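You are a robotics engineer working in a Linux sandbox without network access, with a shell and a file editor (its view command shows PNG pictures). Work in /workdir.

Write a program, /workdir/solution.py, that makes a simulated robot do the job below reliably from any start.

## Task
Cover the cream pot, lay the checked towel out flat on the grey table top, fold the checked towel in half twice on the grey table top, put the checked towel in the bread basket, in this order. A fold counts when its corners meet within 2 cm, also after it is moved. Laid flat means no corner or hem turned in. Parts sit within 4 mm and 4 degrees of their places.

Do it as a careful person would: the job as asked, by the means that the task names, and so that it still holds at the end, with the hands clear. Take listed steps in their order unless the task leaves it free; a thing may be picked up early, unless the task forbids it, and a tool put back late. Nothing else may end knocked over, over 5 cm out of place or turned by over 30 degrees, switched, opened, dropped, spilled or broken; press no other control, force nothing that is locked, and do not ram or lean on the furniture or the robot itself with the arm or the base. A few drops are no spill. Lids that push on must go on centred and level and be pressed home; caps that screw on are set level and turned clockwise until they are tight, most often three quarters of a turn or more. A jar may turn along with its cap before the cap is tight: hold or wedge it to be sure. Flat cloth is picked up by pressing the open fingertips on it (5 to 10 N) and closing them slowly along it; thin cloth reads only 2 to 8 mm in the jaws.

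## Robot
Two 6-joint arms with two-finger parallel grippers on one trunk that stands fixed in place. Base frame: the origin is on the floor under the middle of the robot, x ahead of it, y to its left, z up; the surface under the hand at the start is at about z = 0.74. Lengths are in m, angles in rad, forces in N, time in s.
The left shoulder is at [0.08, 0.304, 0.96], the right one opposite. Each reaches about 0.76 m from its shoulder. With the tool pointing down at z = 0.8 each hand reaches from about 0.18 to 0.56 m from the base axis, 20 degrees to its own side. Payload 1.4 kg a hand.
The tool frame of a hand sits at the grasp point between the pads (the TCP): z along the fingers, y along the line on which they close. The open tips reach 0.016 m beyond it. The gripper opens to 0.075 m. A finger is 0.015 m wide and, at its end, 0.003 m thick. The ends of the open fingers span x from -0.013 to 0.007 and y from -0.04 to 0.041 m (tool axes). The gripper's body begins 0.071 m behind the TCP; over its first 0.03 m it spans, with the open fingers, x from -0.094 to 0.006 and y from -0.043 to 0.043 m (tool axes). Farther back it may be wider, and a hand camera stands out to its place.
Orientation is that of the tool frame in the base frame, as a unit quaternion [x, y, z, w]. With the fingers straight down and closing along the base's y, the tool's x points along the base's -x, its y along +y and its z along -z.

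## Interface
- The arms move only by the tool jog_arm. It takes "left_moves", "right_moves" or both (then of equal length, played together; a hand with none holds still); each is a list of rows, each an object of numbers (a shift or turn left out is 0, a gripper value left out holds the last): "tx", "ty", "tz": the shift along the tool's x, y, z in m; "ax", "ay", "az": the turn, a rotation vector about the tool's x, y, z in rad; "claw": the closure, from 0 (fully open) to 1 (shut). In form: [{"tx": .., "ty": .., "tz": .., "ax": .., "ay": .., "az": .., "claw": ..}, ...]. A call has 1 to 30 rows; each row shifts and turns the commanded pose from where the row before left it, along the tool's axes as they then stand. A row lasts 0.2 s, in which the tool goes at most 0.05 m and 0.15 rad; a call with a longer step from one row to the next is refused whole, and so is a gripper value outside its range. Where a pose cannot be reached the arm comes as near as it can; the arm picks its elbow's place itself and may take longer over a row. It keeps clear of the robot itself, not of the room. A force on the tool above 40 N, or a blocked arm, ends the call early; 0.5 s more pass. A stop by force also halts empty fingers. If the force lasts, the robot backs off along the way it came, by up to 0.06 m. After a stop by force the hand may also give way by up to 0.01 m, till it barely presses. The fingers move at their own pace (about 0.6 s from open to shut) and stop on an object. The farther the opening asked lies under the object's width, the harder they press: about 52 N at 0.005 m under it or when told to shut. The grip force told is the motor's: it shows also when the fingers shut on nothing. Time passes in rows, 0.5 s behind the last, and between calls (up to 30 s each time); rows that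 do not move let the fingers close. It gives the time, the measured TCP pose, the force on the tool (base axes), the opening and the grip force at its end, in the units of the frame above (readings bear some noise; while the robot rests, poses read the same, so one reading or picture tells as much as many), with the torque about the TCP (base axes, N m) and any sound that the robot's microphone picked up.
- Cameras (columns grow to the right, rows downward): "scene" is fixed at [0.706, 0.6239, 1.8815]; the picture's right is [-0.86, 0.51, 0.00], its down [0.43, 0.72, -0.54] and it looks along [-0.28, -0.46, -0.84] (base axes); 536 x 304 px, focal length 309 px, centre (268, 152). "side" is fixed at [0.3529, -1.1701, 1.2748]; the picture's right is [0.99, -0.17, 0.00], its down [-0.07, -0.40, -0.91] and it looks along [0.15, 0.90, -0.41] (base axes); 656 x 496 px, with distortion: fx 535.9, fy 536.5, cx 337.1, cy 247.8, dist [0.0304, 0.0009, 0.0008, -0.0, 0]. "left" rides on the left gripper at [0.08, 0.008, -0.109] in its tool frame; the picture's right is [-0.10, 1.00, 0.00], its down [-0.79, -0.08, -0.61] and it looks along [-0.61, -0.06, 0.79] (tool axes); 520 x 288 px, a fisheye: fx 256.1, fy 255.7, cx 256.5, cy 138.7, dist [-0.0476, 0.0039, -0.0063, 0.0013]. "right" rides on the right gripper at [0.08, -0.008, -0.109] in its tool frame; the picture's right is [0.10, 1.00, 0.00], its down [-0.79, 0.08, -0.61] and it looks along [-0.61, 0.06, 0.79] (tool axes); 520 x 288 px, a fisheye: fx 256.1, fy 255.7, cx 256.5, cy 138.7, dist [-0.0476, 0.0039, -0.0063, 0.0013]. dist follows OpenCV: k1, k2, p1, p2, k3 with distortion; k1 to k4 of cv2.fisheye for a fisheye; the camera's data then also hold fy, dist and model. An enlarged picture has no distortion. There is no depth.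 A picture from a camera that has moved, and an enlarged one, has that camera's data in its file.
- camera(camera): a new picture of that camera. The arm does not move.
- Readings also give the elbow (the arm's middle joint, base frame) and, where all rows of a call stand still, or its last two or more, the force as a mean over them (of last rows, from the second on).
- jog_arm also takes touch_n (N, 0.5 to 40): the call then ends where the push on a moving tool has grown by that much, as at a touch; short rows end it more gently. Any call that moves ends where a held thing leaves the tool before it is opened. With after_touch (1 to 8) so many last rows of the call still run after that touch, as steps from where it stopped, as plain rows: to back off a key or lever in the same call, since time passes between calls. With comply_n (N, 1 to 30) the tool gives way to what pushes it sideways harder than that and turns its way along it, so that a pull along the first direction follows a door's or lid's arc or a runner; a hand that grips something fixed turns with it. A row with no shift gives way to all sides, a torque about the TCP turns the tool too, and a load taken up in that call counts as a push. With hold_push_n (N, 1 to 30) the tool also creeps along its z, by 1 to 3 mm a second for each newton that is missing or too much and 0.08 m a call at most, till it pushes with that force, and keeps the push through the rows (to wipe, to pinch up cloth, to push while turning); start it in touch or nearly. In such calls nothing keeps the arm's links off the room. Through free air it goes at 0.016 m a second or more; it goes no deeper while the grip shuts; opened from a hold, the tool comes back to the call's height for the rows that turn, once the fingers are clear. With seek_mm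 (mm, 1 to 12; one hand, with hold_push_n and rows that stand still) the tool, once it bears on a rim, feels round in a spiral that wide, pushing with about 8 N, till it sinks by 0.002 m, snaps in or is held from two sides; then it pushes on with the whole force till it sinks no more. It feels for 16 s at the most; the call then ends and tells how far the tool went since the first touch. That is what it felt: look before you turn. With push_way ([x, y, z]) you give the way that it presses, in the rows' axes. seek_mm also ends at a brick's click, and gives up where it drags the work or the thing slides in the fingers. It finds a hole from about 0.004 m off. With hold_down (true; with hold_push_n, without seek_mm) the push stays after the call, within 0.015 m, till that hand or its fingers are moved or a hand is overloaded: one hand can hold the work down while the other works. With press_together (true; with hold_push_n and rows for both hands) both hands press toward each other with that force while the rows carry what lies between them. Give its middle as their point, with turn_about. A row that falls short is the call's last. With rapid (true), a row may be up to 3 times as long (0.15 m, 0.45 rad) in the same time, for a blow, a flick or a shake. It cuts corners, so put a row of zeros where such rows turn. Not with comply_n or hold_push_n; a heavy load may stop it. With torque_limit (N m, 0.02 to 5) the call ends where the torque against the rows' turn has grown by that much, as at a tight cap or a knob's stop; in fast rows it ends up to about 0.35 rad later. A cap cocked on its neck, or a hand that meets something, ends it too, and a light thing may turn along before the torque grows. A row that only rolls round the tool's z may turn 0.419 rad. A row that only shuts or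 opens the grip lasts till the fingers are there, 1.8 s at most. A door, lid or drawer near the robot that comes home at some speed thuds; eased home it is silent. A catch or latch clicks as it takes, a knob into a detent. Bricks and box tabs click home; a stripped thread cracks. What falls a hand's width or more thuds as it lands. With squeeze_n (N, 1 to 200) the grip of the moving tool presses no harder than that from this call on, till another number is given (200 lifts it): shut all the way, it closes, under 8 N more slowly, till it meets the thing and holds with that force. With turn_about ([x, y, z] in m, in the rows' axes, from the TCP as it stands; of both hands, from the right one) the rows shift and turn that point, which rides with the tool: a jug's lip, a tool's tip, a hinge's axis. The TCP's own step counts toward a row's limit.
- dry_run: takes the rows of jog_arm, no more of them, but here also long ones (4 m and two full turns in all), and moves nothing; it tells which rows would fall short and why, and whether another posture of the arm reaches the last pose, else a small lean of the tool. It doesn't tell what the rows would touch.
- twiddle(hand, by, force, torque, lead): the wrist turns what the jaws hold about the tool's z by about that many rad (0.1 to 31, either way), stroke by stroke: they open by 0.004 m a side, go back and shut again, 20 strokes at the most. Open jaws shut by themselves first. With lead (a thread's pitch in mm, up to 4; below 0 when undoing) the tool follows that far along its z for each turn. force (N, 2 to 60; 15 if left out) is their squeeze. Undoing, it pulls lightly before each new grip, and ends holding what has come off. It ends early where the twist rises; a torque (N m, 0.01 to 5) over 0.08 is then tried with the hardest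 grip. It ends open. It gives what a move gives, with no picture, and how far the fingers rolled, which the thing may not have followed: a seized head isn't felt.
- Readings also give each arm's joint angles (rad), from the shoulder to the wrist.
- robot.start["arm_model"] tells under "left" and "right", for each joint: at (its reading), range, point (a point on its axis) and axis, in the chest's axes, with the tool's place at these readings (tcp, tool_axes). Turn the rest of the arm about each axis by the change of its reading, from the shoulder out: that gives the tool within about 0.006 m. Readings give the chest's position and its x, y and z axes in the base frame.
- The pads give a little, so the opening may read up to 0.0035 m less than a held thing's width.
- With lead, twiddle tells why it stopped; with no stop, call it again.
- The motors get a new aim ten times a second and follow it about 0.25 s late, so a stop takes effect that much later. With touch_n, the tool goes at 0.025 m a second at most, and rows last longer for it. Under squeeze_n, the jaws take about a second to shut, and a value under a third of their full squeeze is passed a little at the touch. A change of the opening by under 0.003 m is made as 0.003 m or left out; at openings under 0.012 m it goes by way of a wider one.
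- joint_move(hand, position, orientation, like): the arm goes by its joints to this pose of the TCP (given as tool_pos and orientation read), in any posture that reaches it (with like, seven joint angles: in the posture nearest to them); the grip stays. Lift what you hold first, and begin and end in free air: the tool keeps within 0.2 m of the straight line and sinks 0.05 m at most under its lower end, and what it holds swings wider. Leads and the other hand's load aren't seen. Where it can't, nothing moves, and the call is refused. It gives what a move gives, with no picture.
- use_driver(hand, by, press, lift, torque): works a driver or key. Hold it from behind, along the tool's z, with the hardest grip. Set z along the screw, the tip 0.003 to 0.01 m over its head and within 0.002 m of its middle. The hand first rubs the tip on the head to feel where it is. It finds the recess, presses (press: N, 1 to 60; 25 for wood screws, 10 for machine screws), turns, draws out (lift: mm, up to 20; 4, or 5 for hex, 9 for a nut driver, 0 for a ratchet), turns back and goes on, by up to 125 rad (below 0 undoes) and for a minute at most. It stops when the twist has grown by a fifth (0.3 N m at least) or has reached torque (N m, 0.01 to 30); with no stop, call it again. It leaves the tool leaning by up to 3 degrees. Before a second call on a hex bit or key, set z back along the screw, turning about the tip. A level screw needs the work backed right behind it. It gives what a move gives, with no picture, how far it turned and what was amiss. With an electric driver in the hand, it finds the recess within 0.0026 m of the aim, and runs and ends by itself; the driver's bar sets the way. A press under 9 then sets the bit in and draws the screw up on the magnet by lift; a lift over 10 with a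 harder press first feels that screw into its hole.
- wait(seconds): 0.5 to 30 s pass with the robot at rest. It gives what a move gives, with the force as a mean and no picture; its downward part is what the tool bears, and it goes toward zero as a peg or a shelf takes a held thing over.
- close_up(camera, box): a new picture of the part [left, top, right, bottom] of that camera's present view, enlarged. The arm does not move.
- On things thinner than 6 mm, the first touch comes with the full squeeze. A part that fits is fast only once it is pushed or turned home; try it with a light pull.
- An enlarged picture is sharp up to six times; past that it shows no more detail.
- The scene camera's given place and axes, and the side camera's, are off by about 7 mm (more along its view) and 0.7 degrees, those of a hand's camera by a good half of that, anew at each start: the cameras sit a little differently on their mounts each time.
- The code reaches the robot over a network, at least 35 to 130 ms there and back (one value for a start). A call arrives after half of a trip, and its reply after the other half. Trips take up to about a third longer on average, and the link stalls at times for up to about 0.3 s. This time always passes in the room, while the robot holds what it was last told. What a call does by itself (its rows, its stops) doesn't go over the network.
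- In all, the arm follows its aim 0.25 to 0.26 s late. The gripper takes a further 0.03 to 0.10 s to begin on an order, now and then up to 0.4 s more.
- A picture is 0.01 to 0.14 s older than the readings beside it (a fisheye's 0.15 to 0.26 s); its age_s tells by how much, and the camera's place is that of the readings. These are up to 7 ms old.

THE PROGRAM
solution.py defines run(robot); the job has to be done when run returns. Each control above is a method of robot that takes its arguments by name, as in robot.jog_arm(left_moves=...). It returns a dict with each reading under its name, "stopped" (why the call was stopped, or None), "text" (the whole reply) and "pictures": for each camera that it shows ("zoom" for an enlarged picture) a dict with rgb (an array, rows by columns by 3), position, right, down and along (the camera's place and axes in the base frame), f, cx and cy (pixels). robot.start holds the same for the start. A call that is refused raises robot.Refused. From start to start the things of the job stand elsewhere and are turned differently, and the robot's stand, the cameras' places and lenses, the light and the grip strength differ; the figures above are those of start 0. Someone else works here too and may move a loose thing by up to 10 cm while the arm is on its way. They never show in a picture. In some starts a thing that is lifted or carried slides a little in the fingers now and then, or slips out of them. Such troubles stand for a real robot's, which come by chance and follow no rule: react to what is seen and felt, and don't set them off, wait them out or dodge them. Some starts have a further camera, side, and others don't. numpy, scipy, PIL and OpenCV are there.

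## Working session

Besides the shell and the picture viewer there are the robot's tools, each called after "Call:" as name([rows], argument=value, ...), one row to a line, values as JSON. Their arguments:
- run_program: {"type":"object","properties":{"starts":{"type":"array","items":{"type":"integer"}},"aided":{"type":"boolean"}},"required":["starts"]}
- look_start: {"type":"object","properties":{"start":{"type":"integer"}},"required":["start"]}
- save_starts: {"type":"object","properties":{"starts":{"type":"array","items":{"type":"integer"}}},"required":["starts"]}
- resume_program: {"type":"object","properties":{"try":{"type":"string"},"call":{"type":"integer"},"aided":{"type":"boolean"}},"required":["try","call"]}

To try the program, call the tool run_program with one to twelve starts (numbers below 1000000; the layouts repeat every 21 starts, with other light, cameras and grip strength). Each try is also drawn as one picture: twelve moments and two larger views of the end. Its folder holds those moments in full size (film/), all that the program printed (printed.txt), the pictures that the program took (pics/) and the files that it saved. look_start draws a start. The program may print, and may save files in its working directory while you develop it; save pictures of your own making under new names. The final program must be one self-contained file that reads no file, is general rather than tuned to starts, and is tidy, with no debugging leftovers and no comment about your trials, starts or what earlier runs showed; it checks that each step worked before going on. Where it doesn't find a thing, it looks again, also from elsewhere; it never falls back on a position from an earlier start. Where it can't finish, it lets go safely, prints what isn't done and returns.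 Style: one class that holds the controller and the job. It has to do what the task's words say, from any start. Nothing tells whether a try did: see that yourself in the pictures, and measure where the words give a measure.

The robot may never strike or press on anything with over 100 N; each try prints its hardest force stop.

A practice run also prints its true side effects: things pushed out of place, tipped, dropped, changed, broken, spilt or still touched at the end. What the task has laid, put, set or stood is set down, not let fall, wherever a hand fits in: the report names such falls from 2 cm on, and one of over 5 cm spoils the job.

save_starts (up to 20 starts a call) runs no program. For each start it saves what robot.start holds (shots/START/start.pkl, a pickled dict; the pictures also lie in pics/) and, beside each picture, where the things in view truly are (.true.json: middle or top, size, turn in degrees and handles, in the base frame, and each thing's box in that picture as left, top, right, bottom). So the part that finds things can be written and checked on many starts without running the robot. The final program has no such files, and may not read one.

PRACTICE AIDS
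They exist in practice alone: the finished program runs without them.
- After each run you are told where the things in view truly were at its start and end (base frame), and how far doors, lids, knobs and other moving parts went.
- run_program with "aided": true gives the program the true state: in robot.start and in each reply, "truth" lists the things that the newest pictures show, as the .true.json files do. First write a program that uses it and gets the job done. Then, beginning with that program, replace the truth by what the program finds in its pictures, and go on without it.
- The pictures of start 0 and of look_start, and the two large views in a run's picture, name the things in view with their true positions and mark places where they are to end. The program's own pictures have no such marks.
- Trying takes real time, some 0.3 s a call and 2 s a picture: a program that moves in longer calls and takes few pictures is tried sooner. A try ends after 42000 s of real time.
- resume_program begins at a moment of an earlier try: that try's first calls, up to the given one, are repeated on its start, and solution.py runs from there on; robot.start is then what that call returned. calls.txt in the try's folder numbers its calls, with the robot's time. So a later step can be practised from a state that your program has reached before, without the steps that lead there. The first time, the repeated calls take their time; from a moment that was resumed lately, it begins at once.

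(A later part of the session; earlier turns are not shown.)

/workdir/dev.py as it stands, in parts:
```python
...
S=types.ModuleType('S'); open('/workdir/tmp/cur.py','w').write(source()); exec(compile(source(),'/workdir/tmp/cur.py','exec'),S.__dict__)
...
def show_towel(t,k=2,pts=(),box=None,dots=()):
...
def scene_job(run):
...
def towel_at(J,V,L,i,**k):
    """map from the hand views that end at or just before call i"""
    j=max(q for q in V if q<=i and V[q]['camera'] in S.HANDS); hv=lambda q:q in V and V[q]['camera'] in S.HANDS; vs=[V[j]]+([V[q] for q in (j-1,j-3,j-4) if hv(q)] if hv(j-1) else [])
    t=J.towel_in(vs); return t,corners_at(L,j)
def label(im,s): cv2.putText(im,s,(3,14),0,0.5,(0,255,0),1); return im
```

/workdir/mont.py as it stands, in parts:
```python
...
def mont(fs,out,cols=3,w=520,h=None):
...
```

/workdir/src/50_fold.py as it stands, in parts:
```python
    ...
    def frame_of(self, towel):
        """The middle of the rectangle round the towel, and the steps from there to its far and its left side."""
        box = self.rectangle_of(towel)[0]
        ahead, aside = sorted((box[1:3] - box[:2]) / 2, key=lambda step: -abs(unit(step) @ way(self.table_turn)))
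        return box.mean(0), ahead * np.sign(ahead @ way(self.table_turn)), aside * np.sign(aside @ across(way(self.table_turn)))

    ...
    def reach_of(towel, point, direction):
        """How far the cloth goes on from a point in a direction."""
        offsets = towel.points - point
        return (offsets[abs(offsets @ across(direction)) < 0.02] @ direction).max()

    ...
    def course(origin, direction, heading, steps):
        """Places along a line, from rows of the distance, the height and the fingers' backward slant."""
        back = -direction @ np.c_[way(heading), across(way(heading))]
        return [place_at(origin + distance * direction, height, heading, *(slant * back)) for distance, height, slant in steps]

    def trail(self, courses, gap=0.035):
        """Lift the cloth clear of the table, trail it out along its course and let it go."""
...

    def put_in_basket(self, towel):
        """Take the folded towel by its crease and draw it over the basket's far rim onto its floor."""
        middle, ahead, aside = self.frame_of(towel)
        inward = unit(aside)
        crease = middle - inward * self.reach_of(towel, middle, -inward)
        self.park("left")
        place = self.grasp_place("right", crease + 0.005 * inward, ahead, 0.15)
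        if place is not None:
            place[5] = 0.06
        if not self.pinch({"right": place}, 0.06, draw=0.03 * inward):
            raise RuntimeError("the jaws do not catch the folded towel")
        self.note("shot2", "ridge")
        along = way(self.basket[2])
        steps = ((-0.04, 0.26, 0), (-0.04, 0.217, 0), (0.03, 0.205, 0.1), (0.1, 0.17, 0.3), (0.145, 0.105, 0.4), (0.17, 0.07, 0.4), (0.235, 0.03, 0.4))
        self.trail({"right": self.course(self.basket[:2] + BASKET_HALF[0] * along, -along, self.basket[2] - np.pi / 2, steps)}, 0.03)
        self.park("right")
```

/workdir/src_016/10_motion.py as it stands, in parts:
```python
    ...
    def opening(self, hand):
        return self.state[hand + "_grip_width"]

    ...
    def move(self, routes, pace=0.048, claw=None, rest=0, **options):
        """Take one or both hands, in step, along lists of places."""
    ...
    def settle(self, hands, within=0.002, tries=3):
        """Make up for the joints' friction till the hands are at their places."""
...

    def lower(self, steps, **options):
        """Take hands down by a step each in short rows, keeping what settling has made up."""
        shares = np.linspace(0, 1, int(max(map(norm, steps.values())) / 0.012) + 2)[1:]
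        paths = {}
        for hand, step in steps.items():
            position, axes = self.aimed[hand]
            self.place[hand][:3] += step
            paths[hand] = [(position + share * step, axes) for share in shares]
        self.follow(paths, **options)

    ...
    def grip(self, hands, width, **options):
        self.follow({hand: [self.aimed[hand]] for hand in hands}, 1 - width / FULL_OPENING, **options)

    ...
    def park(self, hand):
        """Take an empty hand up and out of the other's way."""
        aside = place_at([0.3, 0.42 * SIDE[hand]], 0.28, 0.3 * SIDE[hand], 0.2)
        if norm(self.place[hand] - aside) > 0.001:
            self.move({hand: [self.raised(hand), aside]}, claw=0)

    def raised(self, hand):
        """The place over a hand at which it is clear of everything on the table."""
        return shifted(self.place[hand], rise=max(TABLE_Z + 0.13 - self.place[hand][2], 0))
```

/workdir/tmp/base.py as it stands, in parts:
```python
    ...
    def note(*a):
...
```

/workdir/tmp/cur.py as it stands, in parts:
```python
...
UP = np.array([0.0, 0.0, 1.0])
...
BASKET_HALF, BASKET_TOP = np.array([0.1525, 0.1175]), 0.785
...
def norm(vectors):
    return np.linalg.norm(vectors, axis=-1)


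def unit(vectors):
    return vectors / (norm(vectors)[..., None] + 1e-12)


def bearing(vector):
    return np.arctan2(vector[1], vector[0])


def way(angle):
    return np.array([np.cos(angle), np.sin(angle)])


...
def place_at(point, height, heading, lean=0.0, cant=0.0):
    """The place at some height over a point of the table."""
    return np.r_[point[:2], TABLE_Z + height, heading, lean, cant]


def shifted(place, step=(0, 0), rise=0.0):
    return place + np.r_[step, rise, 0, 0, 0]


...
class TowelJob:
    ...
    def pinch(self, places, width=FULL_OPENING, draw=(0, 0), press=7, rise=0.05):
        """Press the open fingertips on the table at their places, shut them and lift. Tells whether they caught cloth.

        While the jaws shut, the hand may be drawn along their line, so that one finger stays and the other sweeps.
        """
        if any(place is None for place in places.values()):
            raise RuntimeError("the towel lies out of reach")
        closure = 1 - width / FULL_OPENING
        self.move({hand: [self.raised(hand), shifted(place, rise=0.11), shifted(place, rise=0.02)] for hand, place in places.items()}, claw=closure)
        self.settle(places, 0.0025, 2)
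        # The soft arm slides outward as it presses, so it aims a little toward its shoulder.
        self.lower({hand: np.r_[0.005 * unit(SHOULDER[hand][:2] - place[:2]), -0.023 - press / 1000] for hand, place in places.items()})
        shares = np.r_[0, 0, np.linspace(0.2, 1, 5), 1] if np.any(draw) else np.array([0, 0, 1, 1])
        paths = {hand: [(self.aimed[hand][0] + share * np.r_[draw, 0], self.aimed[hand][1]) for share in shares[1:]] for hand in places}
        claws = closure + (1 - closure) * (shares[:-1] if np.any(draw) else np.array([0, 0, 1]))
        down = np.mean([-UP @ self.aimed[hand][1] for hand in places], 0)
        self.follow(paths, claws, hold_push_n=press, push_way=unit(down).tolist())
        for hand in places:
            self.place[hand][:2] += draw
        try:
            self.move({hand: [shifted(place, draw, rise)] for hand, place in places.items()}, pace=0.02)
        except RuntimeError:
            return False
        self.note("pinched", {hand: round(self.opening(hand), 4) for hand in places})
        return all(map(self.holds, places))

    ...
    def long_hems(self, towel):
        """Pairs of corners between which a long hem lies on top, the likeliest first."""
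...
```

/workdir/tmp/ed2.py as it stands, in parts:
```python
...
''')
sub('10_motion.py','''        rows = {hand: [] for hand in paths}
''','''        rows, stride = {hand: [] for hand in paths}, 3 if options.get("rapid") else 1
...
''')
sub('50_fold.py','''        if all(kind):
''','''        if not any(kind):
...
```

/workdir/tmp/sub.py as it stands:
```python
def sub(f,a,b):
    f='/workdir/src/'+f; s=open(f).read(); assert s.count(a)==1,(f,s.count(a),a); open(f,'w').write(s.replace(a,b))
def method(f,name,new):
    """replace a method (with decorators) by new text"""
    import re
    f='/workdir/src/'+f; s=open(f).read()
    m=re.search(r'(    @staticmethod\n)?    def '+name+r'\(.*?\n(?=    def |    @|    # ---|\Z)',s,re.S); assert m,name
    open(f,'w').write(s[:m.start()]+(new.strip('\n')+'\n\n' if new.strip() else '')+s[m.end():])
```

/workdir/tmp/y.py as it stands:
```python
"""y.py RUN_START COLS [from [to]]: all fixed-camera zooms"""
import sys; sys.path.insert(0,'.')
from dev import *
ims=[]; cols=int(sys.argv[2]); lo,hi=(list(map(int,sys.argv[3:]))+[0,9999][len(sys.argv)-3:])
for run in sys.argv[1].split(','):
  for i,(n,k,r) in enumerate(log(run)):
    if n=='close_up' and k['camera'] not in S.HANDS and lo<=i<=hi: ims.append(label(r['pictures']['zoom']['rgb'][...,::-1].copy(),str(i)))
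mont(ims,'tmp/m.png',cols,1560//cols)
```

```bash
cd /workdir; for r in 022 023; do sed -E 's/np.float64//g' runs/${r}_start7/out.txt | grep -vE "shot2 (l|h|d)|setting" | cut -c1-160; done; python3 tmp/y.py 022_start7,023_start7 4 10
```

```text
[2 272s 3r] restored 018_start7
[2 272s 3r] {'kind': 'scoop', 'cant': 1.1, 'd': 0.055, 'push': 0, 'down': 0.025, 'stop': 1}
[8 276s 13r] crease [0.391 0.032] [0.026 1.   ]
[12 286s 31r] down [0.389 0.029 0.763] [ 0.391  0.029  0.753 -0.026  0.     1.1  ] [-2.5, -2.7, 4.5]
[13 287s 34r] part [0.397 0.039 0.763] [-0.005  0.005 -0.004] [-2.1, -3.0, 4.5]
[14 289s 45r] part [0.401 0.057 0.763] [-0.005  0.004 -0.004] [0.5, -4.6, 5.3]
[15 290s 58r] part [0.402 0.076 0.763] [-0.005  0.003 -0.003] [-1.3, -3.7, 3.4]
[15 290s 58r] slid [0.402 0.076 0.763] [-1.3, -3.7, 3.4]
[16 290s 59r]  towel [[0.477, 0.263, 0.742], [0.478, 0.261, 0.744], [0.481, 0.26, 0.746], [0.48, 0.262, 0.741]] 0.25 0.768
[17 291s 69r] shut 0.0036
[18 294s 123r] shot2 ridge 0.0035
[19 294s 125r]  towel [[0.467, 0.24, 0.742], [0.468, 0.239, 0.744], [0.471, 0.238, 0.745], [0.47, 0.239, 0.741]] 0.14 0.91
[19 294s 125r] end
[2 272s 4r] restored 018_start7
[2 272s 4r] {'kind': 'scoop', 'cant': 1.1, 'd': 0.06, 'push': 2, 'down': 0.028, 'short': 0.02}
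[8 276s 19r] crease [0.391 0.032] [0.026 1.   ]
[13 287s 45r] down [0.386 0.028 0.762] [ 0.391  0.029  0.75  -0.026  0.     1.1  ] [-3.8, -3.4, 5.8]
[14 288s 51r] part [0.394 0.04  0.763] [-0.005  0.005 -0.004] [-2.3, -4.2, 5.5]
[15 290s 63r] part [0.4   0.06  0.763] [-0.005  0.003 -0.004] [0.5, -3.6, 3.1]
[16 291s 78r] part [0.4   0.081 0.763] [-0.004  0.002 -0.004] [-1.2, -3.1, 4.0]
[16 291s 78r] slid [0.4   0.081 0.763] [-1.2, -3.1, 4.0]
[17 291s 79r]  towel [[0.477, 0.263, 0.742], [0.478, 0.261, 0.744], [0.481, 0.26, 0.746], [0.48, 0.262, 0.741]] 0.25 0.771
[18 292s 90r] shut 0.0035
[19 295s 129r] shot2 ridge 0.0034
[20 295s 131r]  towel [[0.466, 0.243, 0.742], [0.467, 0.243, 0.744], [0.47, 0.242, 0.745], [0.469, 0.243, 0.741]] 0.14 0.911
[22 296s 146r]  towel [[0.437, 0.09, 0.783], [0.492, 0.135, 0.789], [0.49, 0.155, 0.793], [0.402, 0.085, 0.779]] 0.07 1.009
[24 302s 202r]  towel [[0.606, -0.538, 0.814], [0.616, -0.546, 0.817], [0.637, -0.572, 0.829], [0.606, -0.533, 0.808]] 0.08 1.039
[26 307s 261r]  towel [[0.549, -0.573, 0.746], [0.55, -0.57, 0.748], [0.547, -0.575, 0.751], [0.55, -0.565, 0.746]] 0.21 0.814
[27 308s 272r] right [ 0.357 -0.513  0.768]
[31 314s 306r]  towel [[0.542, -0.574, 0.746], [0.543, -0.57, 0.748], [0.54, -0.575, 0.751], [0.543, -0.566, 0.746]] 0.24 0.783
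[31 314s 306r] GAP 3 [[-1.0, -8.0, 0.0], [3.0, 5.0, -3.0], [-1.0, -4.0, -2.0], [-3.0, -9.0, 5.0]]
[31 314s 306r] end
```

View /workdir/tmp/m.png

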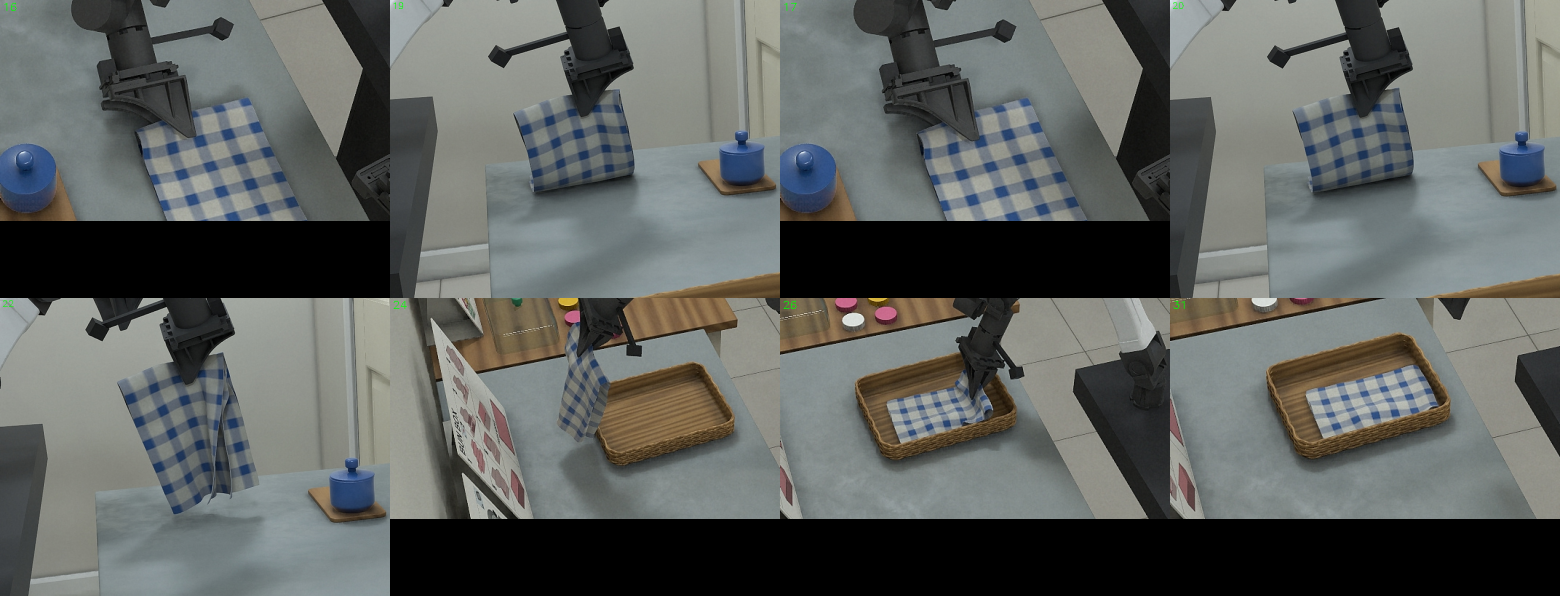

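```bash
cd /workdir && python3 - <<'E'
import sys; sys.path.insert(0,'tmp')
from sub import *
method('50_fold.py','put_in_basket','''
    def scoop(self, towel):
        """Slide the right hand's lower finger under the last crease and shut the jaws on all four layers."""
        middle, ahead, aside = self.frame_of(towel)
        inward = unit(aside)
        crease = middle - inward * self.reach_of(towel, middle, -inward)
        start = place_at(crease - 0.003 * inward - 0.018 * unit(ahead), 0.018, bearing(ahead), 0, 1.1)
        self.park("left")
        self.move({"right": [self.raised("right"), shifted(start, rise=0.1), shifted(start, rise=0.02)]}, claw=0.47)
        self.settle(["right"], 0.0025, 2)
        self.lower({"right": -0.026 * UP})
        self.lower({"right": np.r_[0.052 * inward, 0]}, 0.005, touch_n=18)
        self.grip(["right"], 0)
        self.note("scooped", self.opening("right"))
        self.move({"right": [shifted(self.place["right"], rise=0.06), place_at(crease + 0.09 * inward, 0.15, start[3])]}, pace=0.025)

    def put_in_basket(self, towel):
        """Take the folded towel by its crease and draw it over the basket's far rim onto its floor."""
        self.scoop(towel)
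        along = way(self.basket[2])
        steps = ((-0.04, 0.25, 0), (-0.04, 0.21, 0), (0.03, 0.198, 0.1), (0.095, 0.158, 0.3), (0.135, 0.1, 0.4), (0.16, 0.07, 0.4), (0.222, 0.03, 0.4))
        self.trail({"right": self.course(self.basket[:2] + BASKET_HALF[0] * along, -along, self.basket[2] - np.pi / 2, steps)}, 0.03)
        self.park("right")
''')
sub('10_motion.py','def lower(self, steps, **options):\n        """Take hands down by a step each in short rows, keeping what settling has made up."""','def nudge(self, steps, pace=0.012, **options):\n        """Shift hands by a step each in short rows, keeping what settling has made up."""')
sub('10_motion.py','steps.values())) / 0.012)','steps.values())) / pace)')
E
sed -i 's/self\.lower(/self.nudge(/' src/*.py; cat > tmp/h1.py <<'E'
import sys,itertools; sys.path.insert(0,'.')
from dev import *
ims=[]; cols=int(sys.argv[2])
for a in sys.argv[3:]:
    s,ii=a.split(':'); J,V,L=scene_job(f'{sys.argv[1]}_start{s}')
    for i in ii.split(','):
        t,C=towel_at(J,V,L,int(i)); im=label(show_towel(t,pts=C),f'{s}:{i} a={t.area:.2f}'); ims.append(im)
        idx=lambda c:(lambda d:int(d.argmin()) if d.min()<.03 else '-')(S.norm(C[:,:2]-c.tip))
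        ct=J.can_take; J.can_take=lambda *a:True; hs=J.long_hems(t); J.can_take=ct
        print(s,i,[(idx(c),round(float(c.likeness),2)) for c in t.corners],[(round(float(h.score),2),'F' if h.far else 'N',[idx(c) for c in h.corners.values()],[ct(k,c) for k,c in h.corners.items()]) for h in hs])
mont(ims,'tmp/m.png',cols,1560//cols)
E
OMP_NUM_THREADS=1 python3 tmp/h1.py 016 4 42:126,175 43:161 44:124,161,198 46:161,197 54:124 58:127 57:123,263
```

```text
42 126 [(1, 0.66), (3, 0.78), ('-', -0.23), ('-', -0.04)] [(0.43, 'N', [1, '-'], [True, True])]
42 175 [(0, 0.39), (2, 0.0), ('-', -0.17), (1, 0.49)] [(0.33, 'N', [1, 0], [True, True])]
43 161 [(2, 0.25), ('-', -1.33), ('-', -0.26), ('-', -1.16), (3, -0.84), (1, 0.78)] [(0.39, 'N', [2, 3], [True, True])]
44 124 [(1, 0.77), ('-', -1.35), (2, -0.52), (0, -0.81), ('-', 0.44)] []
44 161 [(0, 0.72), (1, 0.56), ('-', -0.84), ('-', 0.16)] []
44 198 [(1, 0.78), (2, -0.92), (0, -0.28)] []
46 161 [(0, 0.41), (3, 0.27), ('-', -0.31), (1, -0.02)] []
46 197 [(3, 0.77), ('-', -0.2), ('-', -1.06), (0, -0.17), ('-', -0.37)] []
54 124 [(1, 0.6), (3, 0.65), (0, -0.3), (2, -0.22)] []
58 127 [(1, 0.81), (3, 0.67), ('-', -0.24)] []
57 123 [(1, -0.74), ('-', -1.35), (0, -0.48), (2, 0.34), ('-', -0.61), ('-', -0.24)] []
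57 263 [(3, 0.58), (0, -0.1), (2, 0.65)] []
```

View /workdir/tmp/m.png

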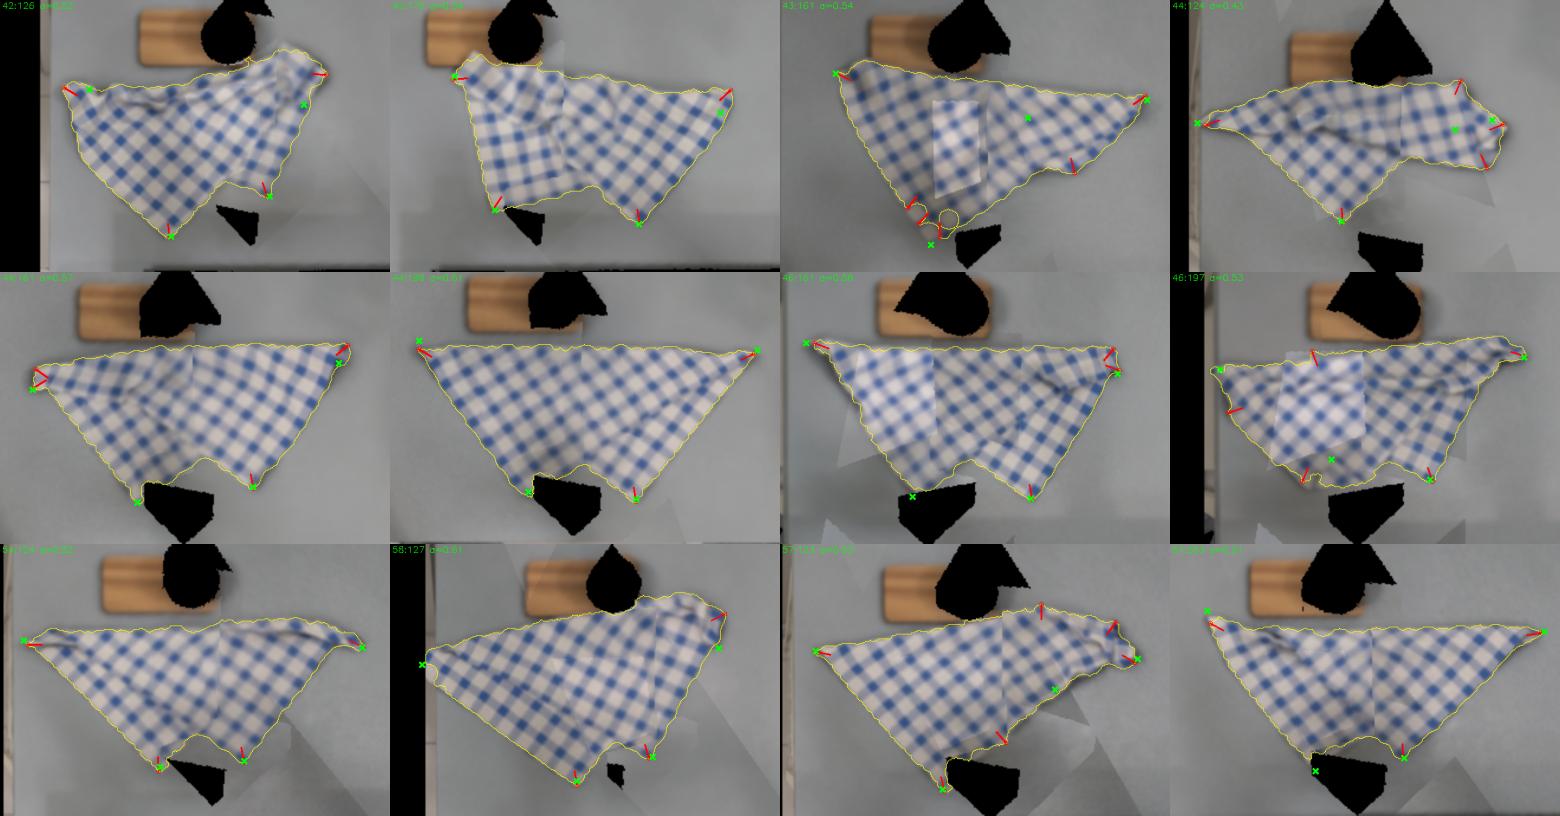

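```bash
cd /workdir && ls && wc -l src/*.py
```

```text
__pycache__
build.sh
dev.py
mont.py
pics
runs
shots
solution.py
src
src_010
src_013
src_015
src_016
src_old
start0
tmp
v.sh
  199 src/00_head.py
  174 src/10_motion.py
  136 src/20_camera.py
  136 src/25_things.py
  106 src/30_sight.py
  138 src/35_lid.py
  256 src/40_towel.py
   90 src/50_fold.py
   42 src/devtail.py
 1277 total
```

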